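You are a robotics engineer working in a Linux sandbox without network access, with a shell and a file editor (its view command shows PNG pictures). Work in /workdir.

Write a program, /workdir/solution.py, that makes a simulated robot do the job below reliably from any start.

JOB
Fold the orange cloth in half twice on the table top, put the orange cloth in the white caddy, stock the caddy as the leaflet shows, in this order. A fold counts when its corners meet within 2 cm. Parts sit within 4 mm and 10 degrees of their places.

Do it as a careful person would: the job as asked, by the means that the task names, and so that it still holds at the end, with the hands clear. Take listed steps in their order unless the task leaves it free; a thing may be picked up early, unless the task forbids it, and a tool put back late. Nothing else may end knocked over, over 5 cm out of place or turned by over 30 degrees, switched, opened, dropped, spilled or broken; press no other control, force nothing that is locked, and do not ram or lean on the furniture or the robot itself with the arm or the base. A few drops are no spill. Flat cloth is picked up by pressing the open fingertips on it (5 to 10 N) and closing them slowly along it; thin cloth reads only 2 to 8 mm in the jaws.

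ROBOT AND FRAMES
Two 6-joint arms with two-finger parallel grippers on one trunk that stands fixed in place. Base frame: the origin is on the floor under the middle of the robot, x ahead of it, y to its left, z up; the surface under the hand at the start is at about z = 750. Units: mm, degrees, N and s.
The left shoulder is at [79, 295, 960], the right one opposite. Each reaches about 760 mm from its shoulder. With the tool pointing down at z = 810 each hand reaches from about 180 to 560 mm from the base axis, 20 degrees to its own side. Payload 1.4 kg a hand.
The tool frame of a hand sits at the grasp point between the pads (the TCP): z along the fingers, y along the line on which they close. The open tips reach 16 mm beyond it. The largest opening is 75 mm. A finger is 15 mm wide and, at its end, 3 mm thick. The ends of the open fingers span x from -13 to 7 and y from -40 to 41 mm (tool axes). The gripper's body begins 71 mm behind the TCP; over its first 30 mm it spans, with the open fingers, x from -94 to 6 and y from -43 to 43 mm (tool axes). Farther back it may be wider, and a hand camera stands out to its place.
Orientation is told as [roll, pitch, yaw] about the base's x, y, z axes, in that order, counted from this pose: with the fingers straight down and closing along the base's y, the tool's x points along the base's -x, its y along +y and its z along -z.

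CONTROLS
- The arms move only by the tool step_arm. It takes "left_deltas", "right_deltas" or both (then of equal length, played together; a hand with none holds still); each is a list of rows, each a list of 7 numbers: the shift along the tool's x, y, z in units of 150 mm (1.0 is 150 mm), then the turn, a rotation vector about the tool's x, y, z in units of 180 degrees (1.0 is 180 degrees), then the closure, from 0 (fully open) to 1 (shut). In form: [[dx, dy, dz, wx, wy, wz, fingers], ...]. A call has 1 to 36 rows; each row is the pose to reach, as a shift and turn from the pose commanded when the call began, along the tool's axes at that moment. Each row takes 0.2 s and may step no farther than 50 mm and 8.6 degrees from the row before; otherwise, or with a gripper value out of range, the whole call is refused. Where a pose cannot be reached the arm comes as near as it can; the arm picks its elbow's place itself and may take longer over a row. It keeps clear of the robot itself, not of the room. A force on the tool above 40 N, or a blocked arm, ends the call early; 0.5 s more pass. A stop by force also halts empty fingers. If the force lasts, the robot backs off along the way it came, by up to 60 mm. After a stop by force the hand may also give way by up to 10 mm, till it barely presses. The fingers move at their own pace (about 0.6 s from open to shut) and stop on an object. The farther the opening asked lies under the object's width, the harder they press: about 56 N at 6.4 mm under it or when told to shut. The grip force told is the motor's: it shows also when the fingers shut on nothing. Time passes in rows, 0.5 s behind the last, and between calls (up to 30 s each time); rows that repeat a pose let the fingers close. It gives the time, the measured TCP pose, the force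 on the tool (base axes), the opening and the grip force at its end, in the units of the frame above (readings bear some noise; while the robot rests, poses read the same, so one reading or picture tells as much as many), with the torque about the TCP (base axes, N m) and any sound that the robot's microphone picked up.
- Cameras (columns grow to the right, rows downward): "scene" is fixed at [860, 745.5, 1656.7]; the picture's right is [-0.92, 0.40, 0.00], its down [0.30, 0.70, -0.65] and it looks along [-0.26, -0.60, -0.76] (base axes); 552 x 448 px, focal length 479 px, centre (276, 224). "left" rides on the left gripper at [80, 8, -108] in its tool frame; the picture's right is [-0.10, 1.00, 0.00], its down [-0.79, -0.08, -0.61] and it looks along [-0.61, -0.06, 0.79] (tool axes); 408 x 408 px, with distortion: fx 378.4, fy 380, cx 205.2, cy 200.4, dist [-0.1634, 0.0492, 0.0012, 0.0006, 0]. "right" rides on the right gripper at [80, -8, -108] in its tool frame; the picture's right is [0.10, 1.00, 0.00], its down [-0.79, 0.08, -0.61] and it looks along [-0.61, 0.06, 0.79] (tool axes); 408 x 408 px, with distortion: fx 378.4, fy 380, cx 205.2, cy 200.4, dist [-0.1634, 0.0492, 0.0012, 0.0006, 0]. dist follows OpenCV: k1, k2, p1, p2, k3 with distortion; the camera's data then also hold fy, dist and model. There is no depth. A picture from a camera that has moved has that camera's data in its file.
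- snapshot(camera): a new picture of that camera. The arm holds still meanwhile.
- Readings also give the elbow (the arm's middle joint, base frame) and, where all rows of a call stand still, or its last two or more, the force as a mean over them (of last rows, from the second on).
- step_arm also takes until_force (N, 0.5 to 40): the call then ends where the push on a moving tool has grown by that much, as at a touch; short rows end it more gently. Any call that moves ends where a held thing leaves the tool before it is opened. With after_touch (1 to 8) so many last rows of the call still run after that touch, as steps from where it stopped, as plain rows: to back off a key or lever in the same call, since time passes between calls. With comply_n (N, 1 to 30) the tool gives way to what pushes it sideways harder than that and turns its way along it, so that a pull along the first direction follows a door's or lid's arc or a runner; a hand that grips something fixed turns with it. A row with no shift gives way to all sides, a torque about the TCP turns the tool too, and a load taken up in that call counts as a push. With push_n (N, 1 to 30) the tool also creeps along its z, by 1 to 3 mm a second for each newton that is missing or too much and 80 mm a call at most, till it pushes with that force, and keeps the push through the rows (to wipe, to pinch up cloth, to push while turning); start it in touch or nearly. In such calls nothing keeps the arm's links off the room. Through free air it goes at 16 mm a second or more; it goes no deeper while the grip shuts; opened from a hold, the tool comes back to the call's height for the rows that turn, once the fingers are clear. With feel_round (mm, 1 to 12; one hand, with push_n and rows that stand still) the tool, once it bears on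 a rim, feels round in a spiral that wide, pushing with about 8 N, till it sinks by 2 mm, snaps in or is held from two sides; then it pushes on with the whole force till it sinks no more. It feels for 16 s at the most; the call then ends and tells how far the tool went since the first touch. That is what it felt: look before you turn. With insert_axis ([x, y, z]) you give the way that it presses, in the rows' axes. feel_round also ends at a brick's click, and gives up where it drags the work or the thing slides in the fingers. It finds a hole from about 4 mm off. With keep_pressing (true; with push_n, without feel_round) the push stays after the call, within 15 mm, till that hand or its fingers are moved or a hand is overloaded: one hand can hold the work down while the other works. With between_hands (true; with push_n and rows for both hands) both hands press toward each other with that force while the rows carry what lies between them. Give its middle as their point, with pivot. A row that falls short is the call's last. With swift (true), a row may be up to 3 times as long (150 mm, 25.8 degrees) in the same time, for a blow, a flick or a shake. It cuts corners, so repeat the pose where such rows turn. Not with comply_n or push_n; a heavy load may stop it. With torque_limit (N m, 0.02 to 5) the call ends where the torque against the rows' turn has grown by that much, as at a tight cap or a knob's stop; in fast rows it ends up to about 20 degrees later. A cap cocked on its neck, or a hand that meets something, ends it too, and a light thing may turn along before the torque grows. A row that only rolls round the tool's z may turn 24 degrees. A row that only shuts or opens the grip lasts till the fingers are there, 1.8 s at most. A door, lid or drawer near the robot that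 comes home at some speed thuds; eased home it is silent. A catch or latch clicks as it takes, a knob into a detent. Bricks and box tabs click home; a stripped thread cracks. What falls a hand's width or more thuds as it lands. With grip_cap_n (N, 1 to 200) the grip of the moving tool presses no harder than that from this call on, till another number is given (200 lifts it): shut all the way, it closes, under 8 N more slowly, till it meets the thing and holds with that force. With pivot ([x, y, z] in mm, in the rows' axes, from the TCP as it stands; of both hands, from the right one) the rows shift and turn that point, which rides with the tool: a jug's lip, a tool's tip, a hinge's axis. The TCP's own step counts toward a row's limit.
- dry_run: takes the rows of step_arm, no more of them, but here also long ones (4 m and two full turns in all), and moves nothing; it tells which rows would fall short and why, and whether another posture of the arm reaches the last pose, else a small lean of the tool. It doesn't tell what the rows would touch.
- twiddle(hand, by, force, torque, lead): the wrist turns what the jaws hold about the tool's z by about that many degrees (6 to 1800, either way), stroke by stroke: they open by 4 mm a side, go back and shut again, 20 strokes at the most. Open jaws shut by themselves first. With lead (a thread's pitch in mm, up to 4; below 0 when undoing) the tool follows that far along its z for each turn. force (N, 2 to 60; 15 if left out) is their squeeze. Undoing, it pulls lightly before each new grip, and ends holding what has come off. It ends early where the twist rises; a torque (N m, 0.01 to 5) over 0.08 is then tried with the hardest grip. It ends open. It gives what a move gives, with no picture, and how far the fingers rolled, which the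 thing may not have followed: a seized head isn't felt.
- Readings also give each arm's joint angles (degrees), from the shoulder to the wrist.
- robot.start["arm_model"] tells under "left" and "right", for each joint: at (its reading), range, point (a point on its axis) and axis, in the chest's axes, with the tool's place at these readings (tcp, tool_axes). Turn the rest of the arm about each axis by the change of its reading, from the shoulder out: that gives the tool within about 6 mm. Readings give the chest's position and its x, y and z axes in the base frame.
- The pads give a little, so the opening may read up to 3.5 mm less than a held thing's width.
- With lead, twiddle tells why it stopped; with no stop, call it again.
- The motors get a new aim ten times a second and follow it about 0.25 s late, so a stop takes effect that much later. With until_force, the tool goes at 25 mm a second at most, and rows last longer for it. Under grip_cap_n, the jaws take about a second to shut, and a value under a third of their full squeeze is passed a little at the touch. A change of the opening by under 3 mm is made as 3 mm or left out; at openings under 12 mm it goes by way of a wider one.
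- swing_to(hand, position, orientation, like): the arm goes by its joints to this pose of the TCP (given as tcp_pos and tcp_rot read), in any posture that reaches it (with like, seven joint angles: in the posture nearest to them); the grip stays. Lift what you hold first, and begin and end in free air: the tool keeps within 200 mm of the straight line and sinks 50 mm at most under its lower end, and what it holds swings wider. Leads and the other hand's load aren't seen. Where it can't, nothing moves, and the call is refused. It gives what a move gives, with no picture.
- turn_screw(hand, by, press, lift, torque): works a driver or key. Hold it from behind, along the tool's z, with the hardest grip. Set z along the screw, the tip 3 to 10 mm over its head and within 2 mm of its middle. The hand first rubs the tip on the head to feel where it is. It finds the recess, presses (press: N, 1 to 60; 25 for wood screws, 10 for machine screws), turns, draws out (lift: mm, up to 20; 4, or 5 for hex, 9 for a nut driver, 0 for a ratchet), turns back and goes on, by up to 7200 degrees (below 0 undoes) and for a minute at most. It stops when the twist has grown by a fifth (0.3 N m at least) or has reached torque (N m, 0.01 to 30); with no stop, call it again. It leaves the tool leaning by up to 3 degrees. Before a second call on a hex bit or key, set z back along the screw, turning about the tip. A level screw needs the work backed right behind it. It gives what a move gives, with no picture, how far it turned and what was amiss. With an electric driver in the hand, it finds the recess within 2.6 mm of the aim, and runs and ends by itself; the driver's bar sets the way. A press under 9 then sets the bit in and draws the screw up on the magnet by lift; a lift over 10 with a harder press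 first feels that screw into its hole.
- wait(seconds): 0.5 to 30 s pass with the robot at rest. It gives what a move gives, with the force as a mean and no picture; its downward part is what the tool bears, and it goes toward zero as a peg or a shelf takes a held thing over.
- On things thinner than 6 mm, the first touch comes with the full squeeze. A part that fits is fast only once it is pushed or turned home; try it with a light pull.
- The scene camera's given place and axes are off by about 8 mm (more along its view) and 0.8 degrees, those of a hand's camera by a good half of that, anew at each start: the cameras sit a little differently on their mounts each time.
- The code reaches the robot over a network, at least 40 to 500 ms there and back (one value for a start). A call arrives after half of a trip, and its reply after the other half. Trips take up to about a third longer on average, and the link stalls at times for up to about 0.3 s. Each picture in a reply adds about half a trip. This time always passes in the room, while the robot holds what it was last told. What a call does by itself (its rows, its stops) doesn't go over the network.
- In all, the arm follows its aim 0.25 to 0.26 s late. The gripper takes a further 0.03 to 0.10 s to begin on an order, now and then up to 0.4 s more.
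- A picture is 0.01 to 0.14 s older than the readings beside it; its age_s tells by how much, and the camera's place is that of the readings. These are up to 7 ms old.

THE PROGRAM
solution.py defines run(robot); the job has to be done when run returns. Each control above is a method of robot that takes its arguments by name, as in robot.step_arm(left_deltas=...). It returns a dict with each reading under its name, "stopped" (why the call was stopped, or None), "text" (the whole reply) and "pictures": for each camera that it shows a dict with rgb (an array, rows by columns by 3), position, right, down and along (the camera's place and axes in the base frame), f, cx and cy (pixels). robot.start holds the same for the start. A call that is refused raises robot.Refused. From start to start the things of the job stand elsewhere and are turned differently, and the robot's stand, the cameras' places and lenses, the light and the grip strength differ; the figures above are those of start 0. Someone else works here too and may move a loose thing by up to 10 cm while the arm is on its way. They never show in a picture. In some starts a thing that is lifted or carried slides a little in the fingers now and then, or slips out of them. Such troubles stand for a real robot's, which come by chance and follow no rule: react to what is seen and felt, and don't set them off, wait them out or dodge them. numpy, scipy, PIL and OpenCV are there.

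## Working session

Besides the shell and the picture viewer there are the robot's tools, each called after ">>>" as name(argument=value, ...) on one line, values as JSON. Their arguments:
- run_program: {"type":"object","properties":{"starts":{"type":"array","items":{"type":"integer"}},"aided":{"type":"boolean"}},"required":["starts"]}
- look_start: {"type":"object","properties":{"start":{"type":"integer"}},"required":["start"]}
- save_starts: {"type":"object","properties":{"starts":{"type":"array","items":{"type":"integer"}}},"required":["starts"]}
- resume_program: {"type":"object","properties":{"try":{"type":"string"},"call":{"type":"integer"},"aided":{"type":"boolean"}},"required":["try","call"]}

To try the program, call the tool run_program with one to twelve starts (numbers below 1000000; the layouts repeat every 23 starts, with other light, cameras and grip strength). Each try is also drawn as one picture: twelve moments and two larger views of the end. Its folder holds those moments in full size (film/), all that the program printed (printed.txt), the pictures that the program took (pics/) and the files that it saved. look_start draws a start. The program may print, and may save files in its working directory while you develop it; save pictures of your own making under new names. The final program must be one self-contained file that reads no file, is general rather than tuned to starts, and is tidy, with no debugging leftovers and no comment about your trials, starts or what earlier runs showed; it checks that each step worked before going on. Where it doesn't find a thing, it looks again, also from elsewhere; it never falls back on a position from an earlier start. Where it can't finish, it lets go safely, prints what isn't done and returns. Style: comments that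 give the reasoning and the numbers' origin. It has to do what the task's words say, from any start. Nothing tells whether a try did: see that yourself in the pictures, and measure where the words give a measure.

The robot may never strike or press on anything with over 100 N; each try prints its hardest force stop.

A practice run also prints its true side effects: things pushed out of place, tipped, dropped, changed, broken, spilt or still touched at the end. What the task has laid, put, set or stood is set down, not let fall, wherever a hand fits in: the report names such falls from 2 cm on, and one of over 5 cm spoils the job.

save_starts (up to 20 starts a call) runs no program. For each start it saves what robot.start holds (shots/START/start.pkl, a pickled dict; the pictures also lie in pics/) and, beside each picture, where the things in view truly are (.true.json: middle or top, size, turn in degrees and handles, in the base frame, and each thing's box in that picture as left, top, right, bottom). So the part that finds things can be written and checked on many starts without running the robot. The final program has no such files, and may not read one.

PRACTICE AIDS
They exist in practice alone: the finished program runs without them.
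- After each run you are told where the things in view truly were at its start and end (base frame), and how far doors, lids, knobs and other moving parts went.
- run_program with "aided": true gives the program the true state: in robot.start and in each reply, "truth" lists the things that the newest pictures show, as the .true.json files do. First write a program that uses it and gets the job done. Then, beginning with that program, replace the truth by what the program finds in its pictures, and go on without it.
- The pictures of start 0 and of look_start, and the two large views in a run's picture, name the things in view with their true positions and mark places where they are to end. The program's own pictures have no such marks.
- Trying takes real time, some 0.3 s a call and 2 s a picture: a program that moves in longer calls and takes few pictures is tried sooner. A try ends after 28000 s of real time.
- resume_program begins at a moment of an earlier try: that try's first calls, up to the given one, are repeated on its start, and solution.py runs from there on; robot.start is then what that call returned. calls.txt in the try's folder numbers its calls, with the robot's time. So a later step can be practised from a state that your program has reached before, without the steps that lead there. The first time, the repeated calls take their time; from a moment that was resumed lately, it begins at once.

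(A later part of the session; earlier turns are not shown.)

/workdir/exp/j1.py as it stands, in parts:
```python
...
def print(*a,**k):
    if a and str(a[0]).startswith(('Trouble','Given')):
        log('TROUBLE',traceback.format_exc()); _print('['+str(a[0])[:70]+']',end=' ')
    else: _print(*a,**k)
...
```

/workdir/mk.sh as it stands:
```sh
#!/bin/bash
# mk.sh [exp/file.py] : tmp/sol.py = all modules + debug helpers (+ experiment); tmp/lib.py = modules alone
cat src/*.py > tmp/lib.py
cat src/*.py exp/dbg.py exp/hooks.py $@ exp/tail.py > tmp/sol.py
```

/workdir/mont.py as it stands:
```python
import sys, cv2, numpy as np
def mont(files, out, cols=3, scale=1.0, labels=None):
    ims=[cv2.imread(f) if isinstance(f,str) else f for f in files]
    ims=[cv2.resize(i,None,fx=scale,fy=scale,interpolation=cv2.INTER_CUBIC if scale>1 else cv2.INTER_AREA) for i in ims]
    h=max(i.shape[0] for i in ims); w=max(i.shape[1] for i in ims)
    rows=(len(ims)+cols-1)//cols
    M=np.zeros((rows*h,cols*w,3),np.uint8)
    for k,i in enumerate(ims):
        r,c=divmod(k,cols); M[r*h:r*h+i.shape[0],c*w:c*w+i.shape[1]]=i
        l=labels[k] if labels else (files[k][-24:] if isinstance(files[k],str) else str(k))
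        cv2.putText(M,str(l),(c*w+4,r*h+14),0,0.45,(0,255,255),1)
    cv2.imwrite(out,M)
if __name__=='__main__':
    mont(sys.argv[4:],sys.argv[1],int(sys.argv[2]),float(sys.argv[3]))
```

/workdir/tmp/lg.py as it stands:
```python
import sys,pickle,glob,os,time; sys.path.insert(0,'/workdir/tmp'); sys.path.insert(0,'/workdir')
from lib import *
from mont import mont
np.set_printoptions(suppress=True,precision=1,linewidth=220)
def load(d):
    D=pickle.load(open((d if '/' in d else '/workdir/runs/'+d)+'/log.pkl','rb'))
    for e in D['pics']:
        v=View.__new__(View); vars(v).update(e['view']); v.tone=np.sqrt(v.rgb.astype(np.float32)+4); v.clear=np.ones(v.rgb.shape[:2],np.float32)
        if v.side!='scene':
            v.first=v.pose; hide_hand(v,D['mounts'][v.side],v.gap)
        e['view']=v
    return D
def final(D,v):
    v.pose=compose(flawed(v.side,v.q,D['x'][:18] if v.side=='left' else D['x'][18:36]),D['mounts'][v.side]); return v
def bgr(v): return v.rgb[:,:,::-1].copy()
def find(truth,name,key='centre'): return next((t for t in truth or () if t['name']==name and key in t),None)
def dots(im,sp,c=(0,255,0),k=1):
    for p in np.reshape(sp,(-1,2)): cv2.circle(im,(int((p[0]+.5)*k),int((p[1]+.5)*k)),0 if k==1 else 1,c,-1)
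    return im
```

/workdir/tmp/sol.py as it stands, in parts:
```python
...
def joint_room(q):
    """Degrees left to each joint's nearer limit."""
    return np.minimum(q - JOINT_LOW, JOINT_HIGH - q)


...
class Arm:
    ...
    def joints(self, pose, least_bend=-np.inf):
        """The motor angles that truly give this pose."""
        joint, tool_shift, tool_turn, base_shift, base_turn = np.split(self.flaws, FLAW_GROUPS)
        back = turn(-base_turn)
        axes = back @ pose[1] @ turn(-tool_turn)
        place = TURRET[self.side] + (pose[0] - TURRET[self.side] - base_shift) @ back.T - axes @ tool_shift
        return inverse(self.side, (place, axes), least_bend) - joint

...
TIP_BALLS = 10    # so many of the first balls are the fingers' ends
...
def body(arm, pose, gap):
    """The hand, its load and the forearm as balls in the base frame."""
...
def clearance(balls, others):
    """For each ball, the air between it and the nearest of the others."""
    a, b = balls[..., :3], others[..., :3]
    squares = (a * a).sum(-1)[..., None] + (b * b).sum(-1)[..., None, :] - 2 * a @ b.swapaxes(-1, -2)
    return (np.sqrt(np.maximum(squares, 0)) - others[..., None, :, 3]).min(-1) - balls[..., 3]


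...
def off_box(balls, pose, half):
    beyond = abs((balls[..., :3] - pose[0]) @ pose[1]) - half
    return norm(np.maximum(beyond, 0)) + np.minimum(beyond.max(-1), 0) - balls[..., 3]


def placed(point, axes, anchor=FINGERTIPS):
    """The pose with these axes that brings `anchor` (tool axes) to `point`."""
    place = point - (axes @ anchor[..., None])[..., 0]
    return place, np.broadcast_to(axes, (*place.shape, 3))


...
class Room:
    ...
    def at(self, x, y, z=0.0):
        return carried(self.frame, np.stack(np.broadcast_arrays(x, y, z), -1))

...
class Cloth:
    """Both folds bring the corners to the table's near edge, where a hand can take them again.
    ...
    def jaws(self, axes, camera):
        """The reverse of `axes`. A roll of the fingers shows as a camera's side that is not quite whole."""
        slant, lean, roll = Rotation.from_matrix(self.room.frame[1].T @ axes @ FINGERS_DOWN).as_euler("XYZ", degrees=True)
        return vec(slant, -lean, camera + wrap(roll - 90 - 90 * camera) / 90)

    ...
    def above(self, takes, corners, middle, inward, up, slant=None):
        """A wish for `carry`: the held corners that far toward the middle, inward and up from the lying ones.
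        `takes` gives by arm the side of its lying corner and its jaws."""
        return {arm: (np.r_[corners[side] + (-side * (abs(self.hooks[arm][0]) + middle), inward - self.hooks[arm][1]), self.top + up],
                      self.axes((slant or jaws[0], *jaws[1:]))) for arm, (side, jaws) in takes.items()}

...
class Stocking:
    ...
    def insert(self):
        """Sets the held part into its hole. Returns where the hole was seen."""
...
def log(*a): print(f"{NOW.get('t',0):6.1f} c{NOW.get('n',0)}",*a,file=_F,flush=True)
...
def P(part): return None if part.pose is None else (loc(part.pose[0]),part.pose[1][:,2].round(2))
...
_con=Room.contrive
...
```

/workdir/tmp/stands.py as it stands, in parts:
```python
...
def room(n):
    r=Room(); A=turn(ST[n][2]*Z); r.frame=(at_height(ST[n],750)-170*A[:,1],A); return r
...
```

```bash
cd /workdir; for r in 061_start2534 043_start2511 043_start2523 061_start2546 061_start2550 043_start2514 061_start2531; do echo == $r; awk '/## rim_below/{if(!f)f=1} f&&/contrive|STATE|## seek|  go|rim_below/{print} /STATE free/{exit}' runs/$r/log.txt | cut -c8-230 | sed 's/  */ /g; s/\. / /g; s/\.,/,/g'; done
```

```text
== 061_start2534
c85 ## rim_below 247 T 147,75,91 389,85,86 386,2,9 146,12,3 0.0s
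c86 ## rim_below 176 T 147,75,90 389,85,86 386,2,9 146,12,3 0.0s
c86 ## seek {-1: array([140.4, 11.5]), 1: array([381.4, 5.3])} 0.2s
c86 contrive {'l': (([167, 62, 68.]), ([8, 1, 2.]), 0.0), 'r': (([359, 62, 68.]), ([-8, -1, 2.]), 0.0)}
c86 contrive {'l': (([167, 49, 48.]), ([8, 1, 2.]), 0.0), 'r': (([359, 49, 48.]), ([-8, -1, 2.]), 0.0)}
c86 contrive {'l': (([167, 35, 28.]), ([6, 1, 1.]), 0.0), 'r': (([359, 35, 28.]), ([-10, -1, 2.]), 0.0)}
c86 contrive {'l': (([167, 28, 12.]), ([6, 1, 1.]), 0.0), 'r': (([359, 28, 12.]), ([-10, -1, 2.]), 0.0)}
c87 go l 13 [170.1 24.5 8.1] e [-4.5 0.1 -3.8] [0.4 1.1 0.7] F [0.5 0.3 1.1] gap 2.4 
c87 go r 13 [359.4 30.3 13.3] e [ 1.3 -1.5 1.3] [ 0.1 -0.1 0.1] F [-0.3 -0.3 0.2] gap 3.0 
c87 contrive {'l': (([167, 28, 12.]), ([8, 1, 1.]), 0.0), 'r': (([359, 28, 12.]), ([-8, -1, 2.]), 0.0)}
c88 go l 2 [168.7 23.8 8.5] e [-4 1.7 -3.4] [0.4 0.8 0.2] F [ 2.1 0.7 -0.9] gap 2.4 
c88 go r 2 [360.1 28.4 11.5] e [-0.5 -0.5 -0.5] [-0.1 -0.2 0.2] F [-1.4 -2.1 0.9] gap 3.0 
c89 STATE laid [(([168.7, 23.8, 8.5]), ([-24.8, -8.5]), ([34.2, 11.2, 1 ])), (([360.1, 28.4, 11.5]), ([ 23.8, -13 ]), ([ 19.3, -11.5, 1 ]))] 26 T 158,18,22 387,25,23 385,1,9 144,12,3
c90 go l 13 [168.6 -7.4 75.1] e [-0.1 -0.2 2.7] [-0.1 -0.2 -0.3] F [ 2 0.2 -1.4] gap 50.0 
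c90 go r 13 [360.9 0.6 69.2] e [-0.7 -0.6 0.1] [ 0.1 0 -0.3] F [ 0.3 -0.7 -1.2] gap 51.3 
c91 STATE free 27 T 153,6,9 392,19,11 386,2,9 141,6,3
== 043_start2511
c67 ## rim_below 267 T 145,82,82 393,79,86 392,4,9 153,7,3 0.0s
c68 ## rim_below 188 T 145,82,82 392,79,86 392,4,9 153,7,3 0.0s
c68 ## seek {-1: array([148.6, 6.5]), 1: array([389.6, 7 ])} 0.2s
c68 contrive {'r': (([372, 66, 68.]), ([-5, -2, 1.]), 0.0)}
c68 contrive {'l': (([173, 48, 48.]), ([5, 0, 1.]), 0.0), 'r': (([372, 53, 48.]), ([-6, -1, 1.]), 0.0)}
c68 contrive {'l': (([173, 35, 28.]), ([6, 0, 1.]), 0.0), 'r': (([372, 39, 28.]), ([-7, -1, 1.]), 0.0)}
c68 contrive {'l': (([173, 28, 12.]), ([6, 0, 1.]), 0.0), 'r': (([372, 32, 12.]), ([-7, -2, 1.]), 0.0)}
c69 go l 14 [173.5 25.3 10.9] e [-1.6 1.3 -1 ] [0.6 0.4 0.1] F [ 0.1 -1.9 1.4] gap 2.3 
c69 go r 14 [371.9 33.5 13.6] e [ 0.8 -0.8 1.6] [-0.1 -0 0.1] F [-0.3 1 1.5] gap 3.1 
c69 contrive {'l': (([173, 28, 12.]), ([6, 0, 1.]), 0.0), 'r': (([372, 32, 12.]), ([-7, -2, 1.]), 0.0)}
c70 go l 2 [173.7 25.4 10.1] e [-1.7 1.2 -1.8] [0.2 0.4 0.1] F [-2.1 -0.4 1.1] gap 2.3 
c70 go r 2 [371 32.5 13.3] e [0.6 0.5 1.3] [ 0.2 -0.1 -0 ] F [ 0.3 -0.5 1.6] gap 3.1 
c71 STATE laid [(([173.7, 25.4, 10.1]), ([-20.9, -13 ]), ([32.4, 10.5, 1 ])), (([371 , 32.5, 13.3]), ([ 21.6, -11.4]), ([ 20.3, -11.7, 1 ]))] 21 T 156,22,19 396,30,26 392,4,9 152,8,3
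c72 go l 13 [174.3 -6.1 75.6] e [-0.8 0.2 2 ] [-0 0.2 -0.2] F [ 1.7 0.1 -0.6] gap 50.2 
c72 go r 13 [370.9 5.1 70.7] e [ 0.3 -0.4 -1.1] [-0.2 -0 -0.1] F [ 0.2 -2 -0.6] gap 51.0 
c73 STATE free 22 T 158,6,9 400,23,10 392,4,8 151,0,3
== 043_start2523
c102 ## rim_below 247 T 144,82,83 390,84,90 381,9,9 141,25,3 0.0s
c103 ## rim_below 145 T 144,81,82 390,84,89 381,9,9 141,25,3 0.0s
c103 ## seek {-1: array([142.1, 24 ]), 1: array([382.6, 8.2])} 0.3s
c103 contrive {'l': (([169, 80, 68.]), ([-7, 4, -2.]), 0.0), 'r': (([365, 71, 68.]), ([ 6, -3, -1.]), 0.0)}
c103 contrive {'l': (([169, 66, 48.]), ([-13, 2, -3.]), 0.0), 'r': (([365, 58, 48.]), ([ 9, -1, -2.]), 0.0)}
c103 contrive {'l': (([169, 53, 28.]), ([-13, 1, -3.]), 0.0), 'r': (([365, 44, 28.]), ([ 9, -1, -2.]), 0.0)}
c103 contrive {'l': (([169, 46, 12.]), ([-13, 1, -3.]), 0.0), 'r': (([365, 37, 12.]), ([ 9, -1, -2.]), 0.0)}
c104 go l 16 [170.5 43 8.1] e [-2.9 0.4 -3.8] [ 0.4 0.7 -0.3] F [ 0.3 -0.5 0.9] gap 2.5 
c104 go r 16 [363.1 36.8 11.5] e [ 0.7 1.3 -0.4] [0.2 0.3 0 ] F [-0.3 -2.7 0.7] gap 3.1 
c104 contrive {'l': (([169, 46, 12.]), ([-13, 1, -3.]), 0.0), 'r': (([365, 37, 12.]), ([ 9, -1, -2.]), 0.0)}
c105 go l 2 [170 44.1 9.9] e [-1.8 0 -2.1] [ 0.1 0.5 -0.4] F [ 2.4 -0.5 -0.2] gap 2.5 
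c105 go r 2 [364.7 37 10.1] e [-0.3 -0 -1.9] [ 0.3 0.2 -0.1] F [ 0.5 1.3 -0.8] gap 3.1 
c106 STATE laid [(([170 , 44.1, 9.9]), ([-20.6, -13.6]), ([13.3, 2.2, 1 ])), (([364.7, 37 , 10.1]), ([ 24, -15.]), ([ 36.6, -20.9, 1 ]))] 28 T 150,41,22 384,29,25 381,9,9 140,27,3
c106 contrive {'l': (([169, 53, 19.]), ([-7, 1, -1.]), 0.0), 'r': (([365, 43, 26.]), ([ 5, -1, -0.]), 0.0)}
c106 contrive {'l': (([169, 31, 21.]), ([-9, 1, -2.]), 0.0)}
c106 contrive {'l': (([169, 17, 66.]), ([-7, 1, -1.]), 0.0), 'r': (([365, 7, 73.]), ([ 5, -1, -0.]), 0.0)}
c107 go l 13 [169.2 15.4 62.5] e [-1.5 1 -0.3] [0.3 0.5 0.1] F [ 2.8 -1.8 -1.1] gap 50.8 
c107 go r 13 [367.5 6.6 75.4] e [-0.2 -1.9 0.1] [-0.2 0.3 0.2] F [ 0.8 0 -2.4] gap 50.8 
c108 STATE free 29 T 148,29,10 387,26,10 382,7,8 139,27,3
== 061_start2546
c98 ## rim_below 274 T 143,85,82 388,83,89 385,17,9 144,24,3 0.0s
c99 ## rim_below 135 T 143,85,81 388,83,89 385,17,9 144,24,3 0.0s
c99 ## seek {-1: array([144, 24.]), 1: array([384.9, 15.2])} 0.3s
c99 contrive {'l': (([167, 84, 68.]), ([ 2, 5, -0.]), 0.0)}
c99 contrive {'l': (([167, 71, 48.]), ([-7, 5, -0.]), 0.0), 'r': (([363, 63, 48.]), ([-8, -3, 5.]), 0.0)}
c99 contrive {'l': (([167, 57, 28.]), ([-13, 5, -1.]), 0.0), 'r': (([363, 49, 28.]), ([-15, -3, 7.]), 0.0)}
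c99 contrive {'l': (([167, 50, 12.]), ([-13, 5, -1.]), 0.0), 'r': (([363, 42, 12.]), ([-15, -3, 7.]), 0.0)}
c100 go l 13 [167.8 51 8.8] e [-0 -0.8 -3.3] [-0.5 -0 -0.3] F [-0.3 -0.9 0.7] gap 2.3 
c100 go r 13 [363.1 46.8 15.3] e [ 2.7 -3.5 3.3] [-0.9 -0.4 -0.2] F [-0.3 -1.4 3.5] gap 3.0 
c100 contrive {'l': (([167, 50, 12.]), ([-12, 5, -1.]), 0.0), 'r': (([363, 42, 12.]), ([-13, -3, 6.]), 0.0)}
c101 go l 2 [165.7 52.1 11.9] e [ 2.2 -0.3 -0.2] [-0.1 -0.3 -0.1] F [ 3 -1.1 -0.3] gap 2.3 
c101 go r 2 [363.3 45.6 14.1] e [ 1.7 -2.7 2.1] [-0.5 -0.4 -0.2] F [-0.4 -0.8 3.3] gap 3.0 
c102 STATE laid [(([165.7, 52.1, 11.9]), ([-21 , -18.4]), ([15.7, 4.9, 1 ])), (([363.3, 45.6, 14.1]), ([ 24.4, -17 ]), ([ 13.7, -22.6, 1 ]))] 26 T 144,48,24 383,43,30 383,17,11 144,24,3
c103 go l 13 [166.3 21.7 67.7] e [-2 1.1 -0.6] [0.2 0.3 0 ] F [ 2.1 -1.4 0.1] gap 50.2 
c103 go r 13 [363.6 17.1 69.3] e [-0.8 0.9 -0.6] [ 0.5 0.1 -0.1] F [-0.1 -0.2 -1.5] gap 51.3 
c104 STATE free 27 T 145,36,9 384,26,12 385,18,8 144,24,3
== 061_start2550
c70 ## rim_below 228 T 144,85,90 385,87,100 401,31,9 162,9,3 0.0s
c71 ## rim_below 175 T 144,85,90 385,87,100 401,31,9 162,9,3 0.0s
c71 ## seek {-1: array([159.8, 8.4]), 1: array([400.1, 27.3])} 0.2s
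c71 contrive {'r': (([375, 84, 68.]), ([-7, 0, -1.]), 0.0)}
c71 contrive {'r': (([375, 70, 48.]), ([-20, 0, -3.]), 0.0)}
c71 contrive {'l': (([178, 40, 28.]), ([-6, 0, -0.]), 0.0), 'r': (([375, 57, 28.]), ([-31, 0, -7.]), 0.0)}
c71 contrive {'r': (([375, 50, 12.]), ([-34, -2, -11.]), 0.0)}
c72 go l 14 [179.6 27.1 8.4] e [-5.3 -1.3 -3.5] [-0.2 1.5 0.2] F [ 0.4 -0.1 1.4] gap 2.4 
c72 go r 14 [376.4 51.4 14.2] e [ 1.5 -1 2.2] [-0.3 -0.2 -0.6] F [-2.2 -3.2 0.5] gap 3.1 
c72 contrive {'r': (([375, 50, 12.]), ([-34, -2, -11.]), 0.0)}
c73 go l 2 [177.9 31.8 11.1] e [-0.8 0.3 -0.8] [0.1 0.6 0.1] F [-0.3 -0.6 -1.9] gap 2.4 
c73 go r 2 [373.9 51.7 10.5] e [ 1.8 1.3 -1.5] [ 0.7 -0.3 -0 ] F [ 0.2 -0.4 2.3] gap 3.1 
c74 STATE laid [(([177.9, 31.8, 11.1]), ([-19.8, -16.4]), ([24.9, 0 , 1 ])), (([373.9, 51.7, 10.5]), ([ 23.4, -12.5]), ([-13.3, -32.1, 1.4]))] 23 T 160,25,24 389,58,34 397,30,10 159,14,3
c74 contrive {'r': (([361, 36, 18.]), ([-1, -1, -5.]), 0.0)}
c75 go l 13 [175.6 2.1 72.5] e [0.5 1.4 1.2] [ 0.3 -0.3 0.2] F [ 0.4 -1 -0.9] gap 50.8 
c75 go r 13 [369.1 17.4 51.3] e [ -3.9 -7.4 -12 ] [-2 1.1 0.3] F [-0.7 -0.8 -1.3] gap 51.3 
c76 STATE free 24 T 160,13,10 400,50,10 399,29,8 159,13,3
== 043_start2514
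c75 ## rim_below 190 T 136,86,83 383,90,88 378,0,9 137,13,3 0.0s
c76 ## rim_below 255 T 136,86,83 383,90,88 378,0,9 137,13,3 0.0s
c76 ## seek {-1: array([136.7, 13.6]), 1: array([381.2, -2.2])} 0.1s
c76 contrive {'r': (([362, 57, 68.]), ([-20, 2, -4.]), 0.0)}
c76 contrive {'r': (([362, 44, 48.]), ([-31, 3, -4.]), 0.0)}
c76 contrive {'r': (([362, 30, 28.]), ([-41, 1, -5.]), 0.0)}
c76 contrive {'r': (([362, 23, 12.]), ([-43, 1, -8.]), 0.0)}
c77 go l 14 [163.1 30.6 11 ] e [-4.6 1.7 -0.8] [0.5 1 0.3] F [ 2.6 0.1 -1.2] gap 2.3 
c77 go r 14 [359.6 25.2 15.9] e [3.3 0.5 3.8] [ 0.4 -0.3 -0.8] F [-2.4 -2.5 -0.1] gap 2.3 
c77 contrive {'r': (([362, 23, 12.]), ([-43, 0, -8.]), 0.0)}
c78 go l 2 [160.3 33.5 12.4] e [-0.9 1.6 0.5] [0.1 0 0.4] F [-1.8 0.1 0.7] gap 2.3 
c78 go r 2 [362.1 24.3 13.2] e [ 1 -0.5 1.2] [ 0.1 -0 -0.3] F [1 0.1 1.6] gap 2.3 
c79 STATE laid [(([160.3, 33.5, 12.4]), ([-18.3, -13.7]), ([ 29.5, -10 , 1 ])), (([362.1, 24.3, 13.2]), ([ 24.6, -11.4]), ([-22 , -25.4, 1.4]))] 26 T 144,28,22 380,39,21 380,0,8 135,15,3
c80 go l 13 [158.7 4.1 78.8] e [2.5 0.5 3.4] [-0.1 -0.8 -0 ] F [-0.5 -0.6 -1.3] gap 50.5 
c80 go r 13 [349.6 -5.6 60.4] e [ 0 -1.2 -1 ] [-0.5 0.1 -0.1] F [-0.5 0.5 -1.2] gap 50.2 
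c81 STATE free 27 T 144,15,9 381,24,12 378,7,9 135,12,3
== 061_start2531
c88 ## rim_below 219 T 138,84,85 383,77,83 376,9,10 136,20,3 0.0s
c89 ## rim_below 219 T 138,84,85 383,77,83 376,9,10 136,20,3 0.0s
c89 ## seek {-1: array([138.7, 20.2]), 1: array([380 , 5.3])} 0.2s
c90 go l 13 [164.5 40.5 10.8] e [-2.1 0.6 -1.1] [0.3 0.4 0 ] F [-0.5 0.4 0.4] gap 2.3 
c90 go r 13 [358.3 20.2 13.9] e [0.7 2.6 1.9] [1.1 0.1 0.1] F [-0.4 -2.3 1.5] gap 2.3 
c91 go l 2 [163.8 41.3 10.4] e [-1 0.6 -1.6] [-0 0.3 -0.1] F [-1.7 0.2 1.5] gap 2.3 
c91 go r 2 [358.6 19.3 13.7] e [-0.2 3.1 1.6] [0.5 0 0.1] F [ 0.1 -2.1 1.2] gap 2.3 
c92 STATE laid [(([163.8, 41.3, 10.4]), ([-21.9, -14.3]), ([26.8, -9.8, 1 ])), (([358.6, 19.3, 13.7]), ([22.2, -6.4]), ([ 26.7, -40.3, 1 ]))] 26 T 139,36,22 375,19,19 375,7,6 135,21,3
c93 go l 13 [161.1 12.3 72.5] e [2.5 0.4 0.3] [ 0.2 -0.5 -0.1] F [ 0.5 -0.5 -0.9] gap 50.2 
c93 go r 13 [360.2 -9.1 74.2] e [-0.3 -1.8 -0.7] [-0 0.3 -0.2] F [ 1 -0.6 -0.1] gap 50.8 
c94 STATE free 27 T 134,24,9 378,9,13 378,2,8 135,21,3
```

```bash
cd /workdir; for r in 061_start2534 043_start2511 043_start2523 061_start2546 061_start2531 061_start2536; do echo $r $(grep "PIC.*rim_below" runs/$r/log.txt | awk '{print $4}'); done; cat > tmp/jaw.py <<'EOF'
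import sys; sys.path.insert(0,'/workdir/tmp')
from lg import *
ims=[];lb=[]
for run in sys.argv[1:]:
    L=pickle.load(open(f'/workdir/runs/{run}/log.pkl','rb'))['pics']
    ks=[i for i,e in enumerate(L) if e['tag']=='rim_below']
    for i in ks[:2]+ks[-1:]:
        ims.append(L[i]['view']['rgb'][90:250,125:285,::-1]); lb.append(f'{run[9:]}:{i}{L[i]["view"]["side"][0]}')
mont(ims,'/workdir/tmp/a.png',6,1.7,lb)
EOF
python tmp/jaw.py 061_start2534 043_start2511 043_start2523 061_start2546 061_start2531 061_start2536 061_start2530 061_start2550
```

```text
061_start2534
043_start2511
043_start2523
061_start2546
061_start2531
061_start2536Traceback (most recent call last):
  File "/workdir/tmp/jaw.py", line 9, in <module>
    mont(ims,'/workdir/tmp/a.png',6,1.7,lb)
    ~~~~^^^^^^^^^^^^^^^^^^^^^^^^^^^^^^^^^^^
  File "/workdir/mont.py", line 5, in mont
    h=max(i.shape[0] for i in ims); w=max(i.shape[1] for i in ims)
ValueError: max() iterable argument is empty
```

```bash
cd /workdir; grep "PIC" runs/061_start2534/log.txt | awk '{printf "%s:%s:%s ",$4,substr($5,1,1),$6}'; sed -i "s/ks=.*/ks=[int(l.split()[3]) for l,m in zip(T,T[1:]+['']*3) if 0]/" tmp/jaw.py; cat > tmp/jaw.py <<'EOF'
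import sys; sys.path.insert(0,'/workdir/tmp')
from lg import *
def looks(run):
    ks=[];last=None
    for l in open(f'/workdir/runs/{run}/log.txt'):
        if ' PIC ' in l: last=int(l.split()[3])
        if '## rim_below' in l: ks.append(last)
    return ks
if __name__=='__main__':
  ims=[];lb=[]
  for run in sys.argv[1:]:
    L=pickle.load(open(f'/workdir/runs/{run}/log.pkl','rb'))['pics']; ks=looks(run)
    for i in ks[:2]+ks[-1:]:
        ims.append(L[i]['view']['rgb'][90:250,125:285,::-1]); lb.append(f'{run[9:]}:{i}{L[i]["view"]["side"][0]}')
  mont(ims,'/workdir/tmp/a.png',6,1.7,lb)
EOF
python tmp/jaw.py 061_start2534 043_start2511 043_start2523 061_start2546 061_start2531 061_start2536 061_start2530 061_start2550
```

```text
0:l:begin 1:l:calibrate 2:l:calibrate 3:l:begin 4:r:calibrate 5:r:calibrate 6:r:calibrate 7:r:begin 8:r:begin 9:l:clear 10:l:clear 11:l:set_down 12:l:measure 13:l:measure 14:l:g 15:r:g 16:l:measure 17:l:measure 18:l:g 19:r:g 20:l:measure 21:l:scoop 22:r:scoop 23:l:scoop 24:l:g 25:r:g 26:l:let_go 27:l:let_go 28:l:measure 29:l:measure 30:l:g 31:r:g 32:l:measure 33:l:scoop 34:l:scoop 35:l:measure 36:l:scoop 37:l:scoop 38:l:measure 39:l:measure 40:l:g 41:r:g 42:l:measure 43:l:scoop 44:l:g 45:l:scoop 46:l:g 47:l:let_go 48:l:let_go 49:l:measure 50:l:locate 51:l:measure 52:l:g 53:l:measure 54:l:scoop 55:l:scoop 56:l:measure 57:l:g 58:l:measure 59:l:g 60:l:measure 61:l:measure 62:l:measure 63:l:scoop 64:l:scoop 65:l:let_go 66:l:let_go 67:l:is_in 
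```

View /workdir/tmp/a.png

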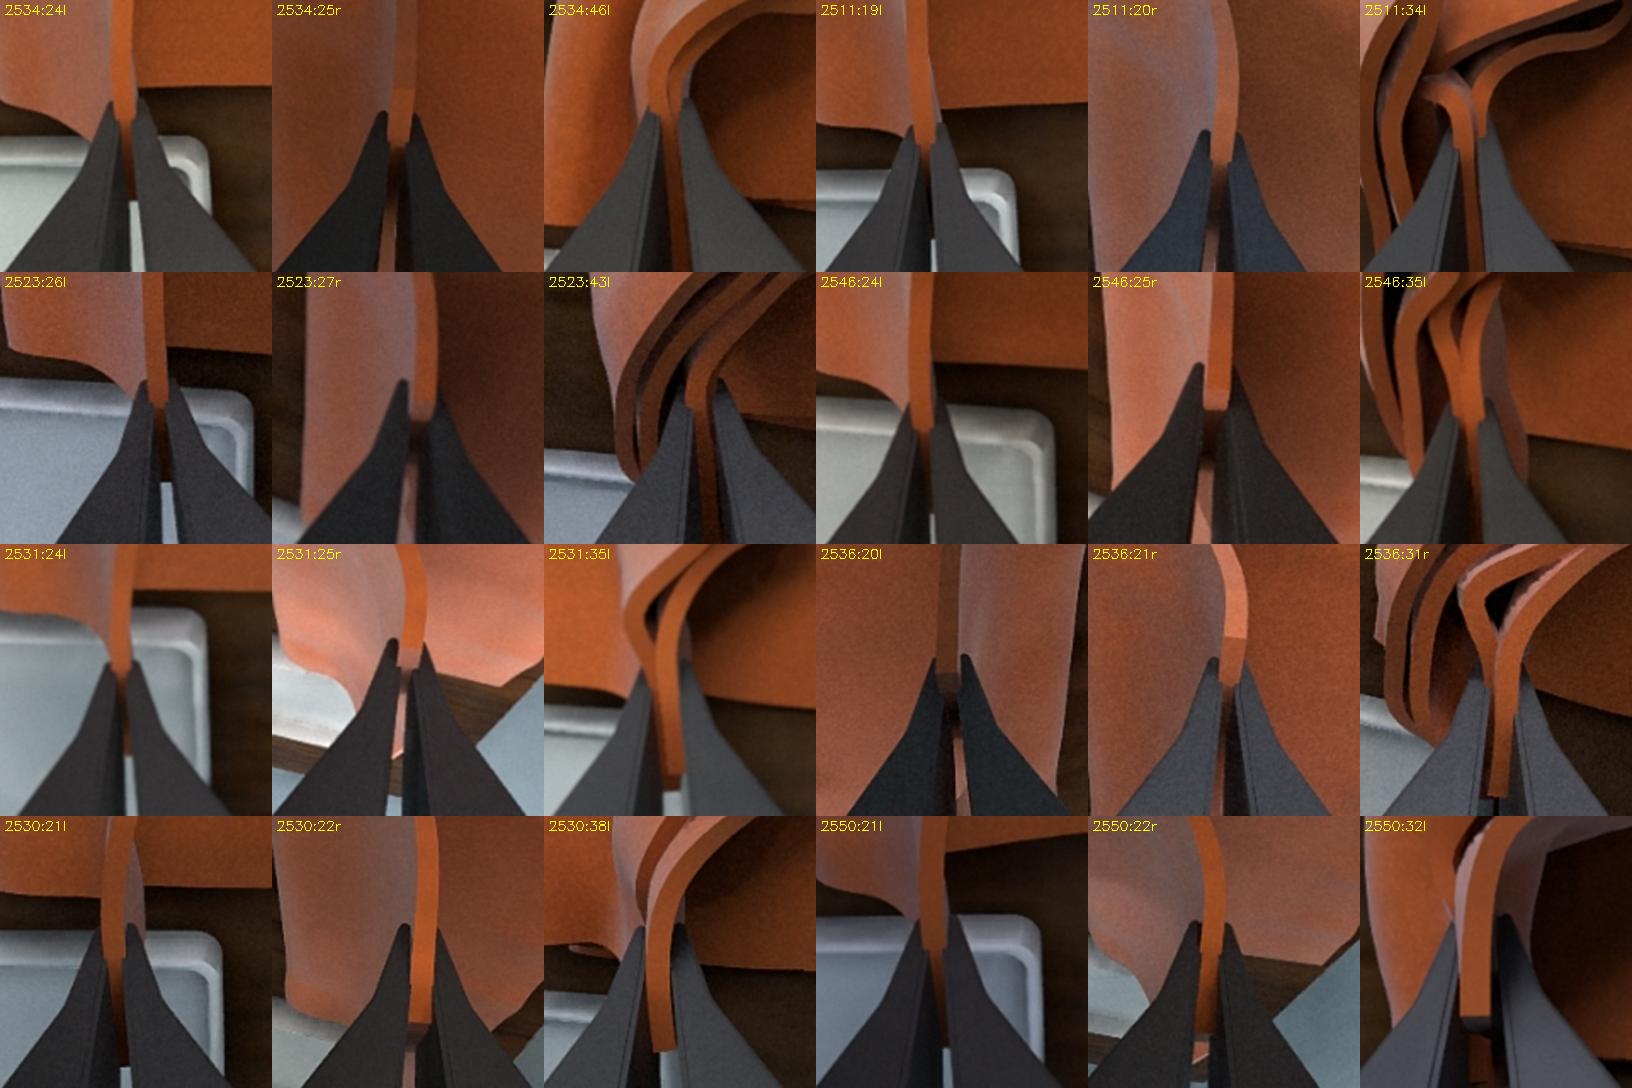

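```bash
cd /workdir; sed -n 1,30p src/65_kit.py; sed -n 255,400p src/65_kit.py; grep -n "CLOTH_WORK" src/*.py
```

```text
# ------------------------------------------------------------------ handling the parts

SEEN = 0.27    # a part that is there shows 0.35 to 0.9 of its edges, a wrong guess under 0.25
# Tool axes: the place on the pads where a part's axis is to lie. A lying part is taken nearer to the
# fingertips, which then stay off the table.
PAD, PAD_END = vec(-3, 0, 0), vec(0, 0, 8)
# Heights at which a part is gripped: on its straight flank, with the fingertips just above a hole's rim.
GRIP_HEIGHTS = {"spray": 58, "refill bottle": 57, "water bottle": 57, "funnel": 62, "brush": 62}
SEARCHED = 285    # mm from the table's edge: the strip in which the things of the job stand
CLOTH_WORK = vec(500, 65)    # a hand at the cloth's right end reaches this far to the right and into the table
NO_LOAD = np.zeros((0, 4))


class Cramped(Trouble):
    """No hand has the room to take a part."""


def backed(pose, distance):
    return pose[0] - distance * pose[1][..., 2], pose[1]


def stands(pose):
    return pose[1][2, 2] > 0.9


class Kit:
    """Finds the five parts, and carries them."""

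    def settings(self, foot):
        """The hand's poses all around that stand the held part on `foot`, and how ill each suits it."""
        arm = self.arm
        poses = compose((foot, about(Z, np.arange(0, 360, 3.0))), inverted(self.hold))
        arm.load = NO_LOAD
        but = (self.room.other(arm).side,)
        costs = sum(self.room.strain(arm, pose, self.opening(self.part) - 6, but)
                    for pose in (poses, backed(poses, 50), shifted(poses, 60 * Z))) / 3
        self.holding(self.hold)
        # The camera is to see the foot past the other parts.
        eyes = compose(poses, self.survey.mounts[arm.side])[0][:, None]
        sights = (foot + HOLE_DEPTH * Z + unit(eyes - foot) * np.arange(20, 120, 10)[:, None]) @ np.eye(3, 4)
        costs += 0.7 * (clearance(sights, np.vstack([self.balls(), np.zeros(4)])).min(1) < 4)
        return poses, costs + (np.maximum(25 - joint_room(arm.joints(poses)), 0) ** 2).sum(1) / 400

    def setting(self, foot, like=None):
        """The hand's pose that stands the held part on `foot`, turned as it suits best or as in `like`."""
        if like is not None:
            return compose((foot, about(Z, heading(like[1] @ self.hold[1][:, 1]) - 90)), inverted(self.hold))
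        poses, costs = self.settings(foot)
        if costs.min() > 60:
            raise Trouble(f"the hand cannot set the {self.part.name} down as it holds it")
        return chosen(poses, costs.argmin())

    def release(self):
        """Opens the fingers where the part rests, draws back and takes a picture of it."""
        arm, part = self.arm, self.part
        arm.relax()
        pose, height = self.held, norm(self.hold[0])
        grip({arm: [arm.gap + 6, self.opening(part) - 6]})
        self.holding(None)
        self.note(part, part.resting(pose[0], pose[1][:, 2]))
        start = arm.pose
        arm.move(backed(start, 15), backed(start, 35), speed=70)
        back, wider = backed(start, self.reach_in(part, height)), min(self.opening(part) + 14, FULL_GAP)
        roomy = self.room.air(body(arm, blend(start, back, 0.8), wider), (part.name,)).min() > 8
        arm.move(back, speed=110, opening=wider if roomy else None)
        return self.survey.picture(arm)

    def level_spots(self):
        """Places well to the right of the cloth where the pictures show only board or only wood."""
        spots = self.room.at(*grid(np.arange(490, TABLE_END - 25, 10), np.arange(40, 250, 10), (2,)).T)
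        disc = np.vstack([radius * toward(np.arange(0, 360, 20)) for radius in (9, 18, 27)])
        plain, grey = np.zeros((2, len(spots)))
        for view in self.views:
            view = view.without(self.balls())
            seen = view.project(spots[:, None] + disc)
            brown = pick(cv2.GaussianBlur(warmth(view), (0, 0), 1.5), seen)
            even = (np.ptp(brown, axis=1) < 1.3) & (brown.min(1) > -1.6) & (brown.max(1) < 4)
            plain += np.where(even, 1, -1) * view.shows(seen).all(1)
            grey += (0.6 - brown.mean(1)) * (even & view.shows(seen).all(1))
        spots[:, 2] = TABLE_Z + BOARD * (grey > 0)
        return spots[plain > 0]

    def free_spots(self, part):
        """Up to five level places for a part, as poses, with the most room around them."""
        air = self.room.air(np.c_[self.level + 35 * Z, np.full(len(self.level), 18)], ("table", part.name))
        places = self.room.local(self.level)[:, :2]
        air[(places < CLOTH_WORK + 35).all(1)] = 0
        rating = np.minimum(air, 50) - abs(places[:, 0] - 540) / 20
        spots = []
        for index in np.argsort(-rating):
            if air[index] > 8 and all(norm(self.level[index] - other) > 35 for other in spots):
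                spots.append(self.level[index])
        if not spots:
            raise Trouble("there is no free place to stand a bottle")
        return [(spot, np.eye(3)) for spot in spots[:5]]

    def clear(self, part):
        """Stands a bottle on a free place, if it lies or is in the way of the work on the cloth."""
        goals = self.free_spots(part)
        if self.part is None:
            if part.pose is None:
                self.find([part])
            if part.upright and (self.room.local(part.pose[0])[:2] > CLOTH_WORK).any():
                return
            heights = GRIP_HEIGHTS[part.name] - (vec(0) if part.upright else vec(5, 17))
            if not part.upright and self.plan(part, goals, heights) is None:
                self.lay_out(part, lambda: self.plan(part, self.free_spots(part), heights))
            goals = [self.take(part, self.free_spots(part), heights)]
        self.set_down(goals)

    def lay_out(self, part, suits):
        """Moves a lying part to where a hand can take it aslant, as `suits` tells for the place noted."""
        start, middle, by_foot = part.pose, part.length / 2 * Z, (14, 27, 40)
        for x, y in ((330, 130), (650, 170), (530, 90), self.room.local(carried(start, middle))[:2]):
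            goals = []
            for angle in range(0, 360, 30):
                goal = placed(self.room.at(x, y, part.radius + 2), along(toward(angle)), middle)
                self.note(part, goal)
                if self.room.air(part.balls(), (part.name, "table")).min() > 5 and suits():
                    goals.append(goal)
            self.note(part, start)
            if goals and self.plan(part, goals, by_foot):
                break
        else:
            raise Cramped(f"no hand can take the lying {part.name}")
        goal = self.take(part, goals, by_foot)
        spin = about(Z, heading(goal[1][:, 2]) - heading(self.held[1][:, 2]))
        pose = placed(carried(goal, middle), spin @ self.arm.pose[1], carried(self.hold, middle))
        self.room.travel(self.arm, shifted(pose, 35 * Z), speed=170)
        self.arm.move(shifted(pose, 10 * Z), shifted(pose, -5 * Z), speed=30, free=False)
        pose, share = self.check(part, self.release(), part.pose)
        self.note(part, pose)

    def make_room(self, part):
        """Sets the nearest standing bottle farther away from a part."""
        def distance(pose):
            return norm((pose[0] - part.pose[0])[:2])

        for other in sorted(self.others(part), key=lambda other: distance(other.pose)):
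            if other.upright and not other.slim and other not in self.seated:
                goals = [goal for goal in self.free_spots(other) if distance(goal) > distance(other.pose) + 20]
                goals.sort(key=distance, reverse=True)
                if goals and self.plan(other, goals, (GRIP_HEIGHTS[other.name],)):
                    return self.set_down([self.take(other, goals, (GRIP_HEIGHTS[other.name],))])
        raise Trouble(f"no room can be made around the {part.name}")

    def set_down(self, goals):
        """Stands the held part on the one of these free places that suits the hand best."""
        arm, part = self.arm, self.part
        foot = min((goal[0] for goal in goals), key=lambda foot: self.settings(foot)[1].min())
        pose, part.level = self.setting(foot), foot[2] - TABLE_Z
        self.room.travel(arm, shifted(pose, 40 * Z), speed=170)
        arm.move(shifted(pose, 25 * Z), speed=60)
        self.in_hand(self.survey.picture(arm))
        pose = self.setting(foot, pose)
        if arm.move(shifted(pose, 12 * Z), shifted(pose, -7 * Z), speed=25, free=False) and (arm.pose[0] - pose[0])[2] > 5:
            self.level = self.level[norm(self.level - foot) > 40]
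            raise Trouble(f"the hand cannot come down there with the {part.name}")
        pose, share = self.check(part, self.release(), part.pose)
        self.note(part, pose if share > SEEN else None)
        if share < SEEN:
            raise Trouble(f"the {part.name} does not stand")

    def after_trouble(self):
        """Finds out whether a carried part is still in the hand, and empties a hand that has lost it."""
        if self.views:    # a search was broken off
            self.room.boxes.pop("unknown", None)
        arm = self.arm
        if arm is not None and (arm.gap < 5 or not self.in_hand(self.survey.picture(arm))):
            self.holding(None)
        for arm in self.arms:
            if arm is not self.arm and arm.opening < arm.gap - 2:
                grip({arm: [min(arm.gap + 14, FULL_GAP)] * 2})
                arm.move(backed(arm.pose, 40), speed=80)
src/65_kit.py:12:CLOTH_WORK = vec(500, 65)    # a hand at the cloth's right end reaches this far to the right and into the table
src/65_kit.py:313:        air[(places < CLOTH_WORK + 35).all(1)] = 0
src/65_kit.py:329:            if part.upright and (self.room.local(part.pose[0])[:2] > CLOTH_WORK).any():
src/90_run.py:43:            if not part.slim and self.room.local(part.balls()[:, :3])[:, 0].min() < CLOTH_WORK[0]:
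```

```bash
cd /workdir; cat > tmp/lay2.py <<'EOF'
import json,numpy as np
for n in range(23):
    th=[]
    for c in('scene','left','right'): th+=json.load(open(f'/workdir/shots/{n}/pics/000_{c}.true.json'))['things']
    c=next(t for t in th if t['name']=='white caddy' and 'top' in t); a=np.radians(c['yaw']); R=np.array([[np.cos(a),-np.sin(a)],[np.sin(a),np.cos(a)]]); o=np.array(c['top'][:2])-170*R[:,1]
    out=[]
    for nm in('sealed blue spray','small refill bottle','small water bottle','orange funnel','neck brush'):
        t=next((t for t in th if t['name']==nm and 'centre' in t),None)
        out.append('   ?      ' if t is None else '%4d,%3d%s'%(*((np.array(t['centre'][:2])-o)@R),'_' if t['centre'][2]<780 else ' '))
    print(n,*out,' turrets',((np.array([[60,300],[60,-300]])-o)@R).round().ravel())
EOF
python tmp/lay2.py
```

```text
0  453, 46   483,128   529, 87   498,197   564,186   turrets [ 455. -312.  880.  112.]
1  560, 96   480,125   447, 33   480,218   547,218   turrets [ 405. -362.  829.   62.]
2  539,145   554, 78   498, 78   454, 40   547,215   turrets [ 455. -312.  880.  112.]
3  483,131   545, 61   456, 78   506,200   570,183   turrets [ 355. -413.  779.   12.]
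4  581,162   391,125_  516,127   493,219   559,220   turrets [ 356. -362.  780.   62.]
5  568,144   408,115_  529, 26   451,226   576,214   turrets [ 506. -313.  930.  111.]
6  384, 77_  478,134   540, 51   522,199   586,185   turrets [ -90. -283.  510. -283.]
7  637, 89_  519,131   520, 66   458,207   560,207   turrets [ 506. -313.  930.  111.]
8  580,133   516,141   537, 71   449,244   574,203   turrets [ 405. -362.  829.   62.]
9  657, 92_  575,157   475, 75   453,246   557,204   turrets [ 405. -362.  829.   62.]
10  647,184_  392,118_  551, 56   475,206   540,218   turrets [ 455. -312.  880.  112.]
11  659, 91_  499,133   531, 63   449, 69   568,203   turrets [ 405. -362.  829.   62.]
12  461,235   574, 84   469,143   451, 30   559,201   turrets [ 455. -312.  880.  112.]Traceback (most recent call last):
  File "/workdir/tmp/lay2.py", line 5, in <module>
    c=next(t for t in th if t['name']=='white caddy' and 'top' in t); a=np.radians(c['yaw']); R=np.array([[np.cos(a),-np.sin(a)],[np.sin(a),np.cos(a)]]); o=np.array(c['top'][:2])-170*R[:,1]
StopIteration
```

```bash
cd /workdir; cat exp/fakes.py; cat > exp/h4.py <<'EOF'
def culprit(room,arm,pose,gap=4):
    b=body(arm,pose,gap); out=[]
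    q=arm.joints(pose)
    if joint_room(q).min()<6: out.append(f'j{joint_room(q).argmin()}:{joint_room(q).min():.0f}')
    for n,t in room.things.items():
        c=clearance(b,t)-room.berth
        if c.min()<10: out.append(f'{n[:5]}#{c.argmin()}:{c.min():.0f}')
    for n,bs in room.boxes.items():
        c=np.min([off_box(b,*x) for x in bs],0)
        if n=='table': c+=4; c[:TIP_BALLS]=100
        if c.min()<10: out.append(f'{n}#{c.argmin()}:{c.min():.0f}')
    return out
_lay=Cloth.lay
def lay(s,takes,corners,way):
    w=s.above(takes,corners,*way[-1]); w={a:(s.room.at(*p),ax) for a,(p,ax) in w.items()}; P={a:placed(*x) for a,x in w.items()}
    r=_con(s.room,w,4,P)
    _print(f'F{s.layers}',*[f"{a.side[0]} {takes[a][1].round()}->{s.jaws(r[a][1],takes[a][1][2]).round()[:2]} {' '.join(culprit(s.room,a,P[a]))}" for a in w],end=' ')
    if len(w)==2:
        A,B=[body(a,P[a],4) for a in w]; c=clearance(A,B)
        if c.min()<40: _print(f'crowd {c.min():.0f} #{c.argmin()}-#{clearance(B,A).argmin()}',end=' ')
    _print(end='|| ')
    if s.layers==2: _print(); raise SystemExit if 0 else KeyError
    return _lay(s,takes,corners,way)
Cloth.lay=lay
_print=print
def print(*a,**k):
    if a and a[0]=='s': return
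    _print(*a,**k)
_sc2=Cloth.scoop
def scoop(s,takes,wary):
    _print('scoop',*[t[1][:2].round() for t in takes.values()],s.inset,end=' '); return _sc2(s,takes,wary)
Cloth.scoop=scoop
EOF
./mk.sh exp/h4.py; for k in $(seq 0 22); do (python fake.py $k 2>&1 | grep "^scoop" | sed "s/^/$k /; s/\. / /g; s/\.\]/]/g; s/  */ /g" > tmp/fk_$k.txt) & if (( k % 4 == 3 )); then wait; fi; done; wait; for k in $(seq 0 22); do cat tmp/fk_$k.txt; done; nproc
```

```text
import json,glob
def _truth():
    T=[]
    for f in glob.glob(f'/workdir/shots/{START}/pics/*.true.json'): T+=json.load(open(f))['things']
    return T
def _begin(s):
    for side,arm in s.arms.items(): arm.swing(PARKED[side])
    c=find(_truth(),'white caddy','top') or find(json.load(open('/workdir/shots/20/pics/000_scene.true.json'))['things'],'white caddy','top')
    s.guess(s.CADDY,np.r_[c['top'][:2],c['yaw']],np.eye(3)); s.room.frame=s.caddy
    s.guess(s.EDGE,np.r_[carried(s.caddy,-170*Y)[:2],c['yaw']],np.eye(3)); return []
Survey.begin=_begin
_TN=dict(zip(OUTLINES,('sealed blue spray','small refill bottle','small water bottle','orange funnel','neck brush')))
def _rec(s,part,views):
    t=find(_truth(),_TN[part.name])
    if t is None: return s.room.at(*{'spray':(560,110),'refill bottle':(500,60),'water bottle':(500,130),'funnel':(500,210),'brush':(563,205)}[part.name],6),np.eye(3)
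    c=vec(*t['centre'])
    if t['tilt']<30: return at_height(c,756),np.eye(3)
    d=s.room.frame[1][:,0]*np.sign(s.room.local(c)[0]-500); return at_height(c,750+part.radius)-d*part.length/2,along(d)
Kit.recognise=lambda *a:(_rec(*a),True)
Kit.level_spots=lambda s:s.room.at(*grid((520,550,640,670),(60,100,140,180),(3,)).T)
Part.fit=lambda s,v,pose,*a:((pose[0]-(5*Z if len(a)>2 and a[0][0]==3 else 0),pose[1]),.6)
sight_caddy=lambda *a:None
_g=grip
def grip(o,**k):
    r=_g(o,**k)
    for a,rows in o.items():
        if rows[-1]==0:
            P=[p for p in NOW['K'].parts if p.pose is not None and clearance(np.r_[a.pose[0],0][None],p.balls())[0]<6]
            if P: a.gap=2*P[0].radius-1.5
    return r
_ki=Kit.__init__
def _kinit(s,*a): NOW['K']=s; _ki(s,*a)
Kit.__init__=_kinit
Stocking.sight_seat=lambda s,p,*a:s.seat(p)
def _meas(s,depth=60):
    g=NOW.pop('goal',None)
    if g is not None: s.corners=g
    elif s.layers==1: s.corners=vec((160,10),(403,45))
    S=s.survey; S.look(min(s.kit.arms,key=lambda a:norm(s.room.at(*s.corners.mean(0))-TURRET[a.side])),s.room.at(*s.corners.T),340)
Cloth.measure=_meas
_dr=Cloth.drag
def _drag(s,a,b):
    _dr(s,a,b); import inspect; NOW['goal']=inspect.currentframe().f_back.f_locals['goals']
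Cloth.drag=_drag
cloth_corner=lambda *a:None
Cloth.has_moved=lambda *a:False
_ci=Cloth.__init__
def _cinit(s,*a): NOW['C']=s; _ci(s,*a)
Cloth.__init__=_cinit
_g2=grip
def grip(o,**k):
    r=_g2(o,**k)
    for a,rows in o.items():
        if rows[-1]==0 and loc(fingertips(a))[1]<8 and 'C' in NOW: a.gap=NOW["C"].top*.45
    return r
Cloth.corners_meet=lambda s:(s.measure(),True)[1]
_isin=Cloth.is_in
Cloth.is_in=lambda s:(_isin(s),True)[1]
0 scoop [40 0] [ 40 -30] 22.0 F1 l [27 0 1]->[27 -0] r [ 27 -30 1]->[ 27 -30] || scoop [ 35 -10] 22.0 F2 l [70 17 1]->[70 17] || 
1 scoop [40 0] [ 40 -30] 22.0 F1 l [27 0 1]->[27 -0] r [ 27 -30 1]->[ 27 -30] || scoop [ 40 -10] 22.0 F2 l [70 17 1]->[70 17] || 
2 scoop [40 0] [ 40 -30] 22.0 F1 l [27 0 1]->[27 -0] r [ 27 -30 1]->[ 27 -30] || scoop [45 10] 22.0 F2 l [ 40 -17 -1]->[ 39 -17] beam#51:8 || 
3 scoop [ 40 -10] [ 40 -40] 22.0 F1 l [ 27 -10 1]->[ 27 -10] r [ 27 -40 1]->[ 27 -40] || scoop [ 40 -10] 22.0 F2 l [70 17 1]->[70 17] || 
4 scoop [40 10] [ 25 -20] 22.0 F1 l [27 10 1]->[27 10] r [ 27 -20 1]->[ 27 -20] || scoop [ 30 -10] 31.0 F2 l [60 17 1]->[60 17] || 
5 scoop [ 40 -10] [ 50 -40] 22.0 F1 l [ 27 -10 1]->[ 27 -10] r [ 27 -40 1]->[ 45 -37] water#58:-19 || scoop [ 40 -10] 31.0 F2 l [70 17 1]->[70 17] || 
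6 scoop [40 30] [ 40 -10] 22.0 F1 l [27 30 -1]->[27 30] r [ 27 -10 1]->[ 27 -10] || scoop [ 35 -10] 22.0 F2 r [40 17 1]->[40 17] || 
7 scoop [ 40 -10] [ 40 -40] 22.0 F1 l [ 27 -10 1]->[ 27 -10] r [ 27 -40 1]->[ 27 -40] || scoop [ 40 -10] 31.0 F2 l [70 17 1]->[70 17] || 
8 scoop [40 0] [ 40 -30] 22.0 F1 l [27 0 1]->[27 -0] r [ 27 -30 1]->[ 27 -30] || scoop [ 40 -10] 22.0 F2 l [70 17 1]->[70 17] || 
9 scoop [40 0] [ 40 -30] 22.0 F1 l [27 0 1]->[27 -0] r [ 27 -30 1]->[ 27 -30] || scoop [ 40 -10] 22.0 F2 l [70 17 1]->[70 17] || 
10 scoop [40 0] [ 40 -30] 22.0 F1 l [27 0 1]->[27 -0] r [ 27 -30 1]->[ 27 -30] || scoop [ 35 -10] 22.0 F2 l [70 17 1]->[70 17] || 
11 scoop [40 0] [ 40 -30] 22.0 F1 l [27 0 1]->[27 -0] r [ 27 -30 1]->[ 27 -30] || scoop [ 40 -10] 22.0 F2 l [70 17 1]->[70 17] || 
12 scoop [40 0] [ 40 -30] 22.0 F1 l [27 0 1]->[27 -0] r [ 27 -30 1]->[ 31 -30] funne#58:5 || scoop [45 10] 22.0 F2 l [ 40 -17 -1]->[ 39 -17] beam#51:8 || 
13 scoop [40 0] [ 25 -40] 22.0 F1 l [27 0 1]->[27 -0] r [ 27 -40 1]->[ 27 -40] || scoop [40 40] 22.0 F2 l [ 30 -42 -1]->[ 30 -42] || 
14 scoop [40 0] [ 40 -30] 22.0 F1 l [27 0 1]->[27 -0] r [ 27 -30 1]->[ 27 -30] || scoop [ 35 -10] 22.0 F2 l [70 17 1]->[70 17] || 
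15 scoop [40 0] [ 40 -30] 22.0 F1 l [27 0 1]->[27 -0] r [ 27 -30 1]->[ 27 -30] || scoop [ 40 -10] 22.0 F2 l [70 17 1]->[70 17] || 
16 scoop [40 0] [ 25 -30] 22.0 F1 l [27 0 1]->[27 -0] r [ 27 -30 1]->[ 27 -30] || scoop [ 30 -10] 31.0 F2 l [50 17 1]->[50 17] || 
17 scoop [40 30] [ 40 -10] 22.0 F1 l [27 30 -1]->[27 30] r [ 27 -10 1]->[ 27 -10] || scoop [ 35 -10] 22.0 F2 r [40 17 1]->[40 17] || 
18 scoop [40 10] [ 25 -20] 22.0 F1 l [27 10 1]->[27 10] r [ 27 -20 1]->[ 27 -20] || scoop [ 30 -10] 31.0 F2 l [60 17 1]->[60 17] || 
19 scoop [ 40 -10] [ 40 -40] 22.0 F1 l [ 27 -10 1]->[ 27 -10] r [ 27 -40 1]->[ 27 -40] || scoop [ 40 -10] 22.0 F2 l [70 17 1]->[70 17] || 
20 scoop [40 0] [ 25 -40] 22.0 F1 l [27 0 1]->[27 -0] r [ 27 -40 1]->[ 27 -40] || scoop [40 40] 22.0 F2 l [ 30 -42 -1]->[ 30 -42] || 
21 scoop [40 0] [ 25 -40] 22.0 F1 l [27 0 1]->[27 -0] r [ 27 -40 1]->[ 27 -40] || scoop [40 40] 22.0 F2 l [ 30 -42 -1]->[ 30 -42] || 
22 scoop [40 0] [ 40 -30] 22.0 F1 l [27 0 1]->[27 -0] r [ 27 -30 1]->[ 27 -30] || scoop [ 40 -10] 22.0 F2 l [70 17 1]->[70 17] || 
2
```

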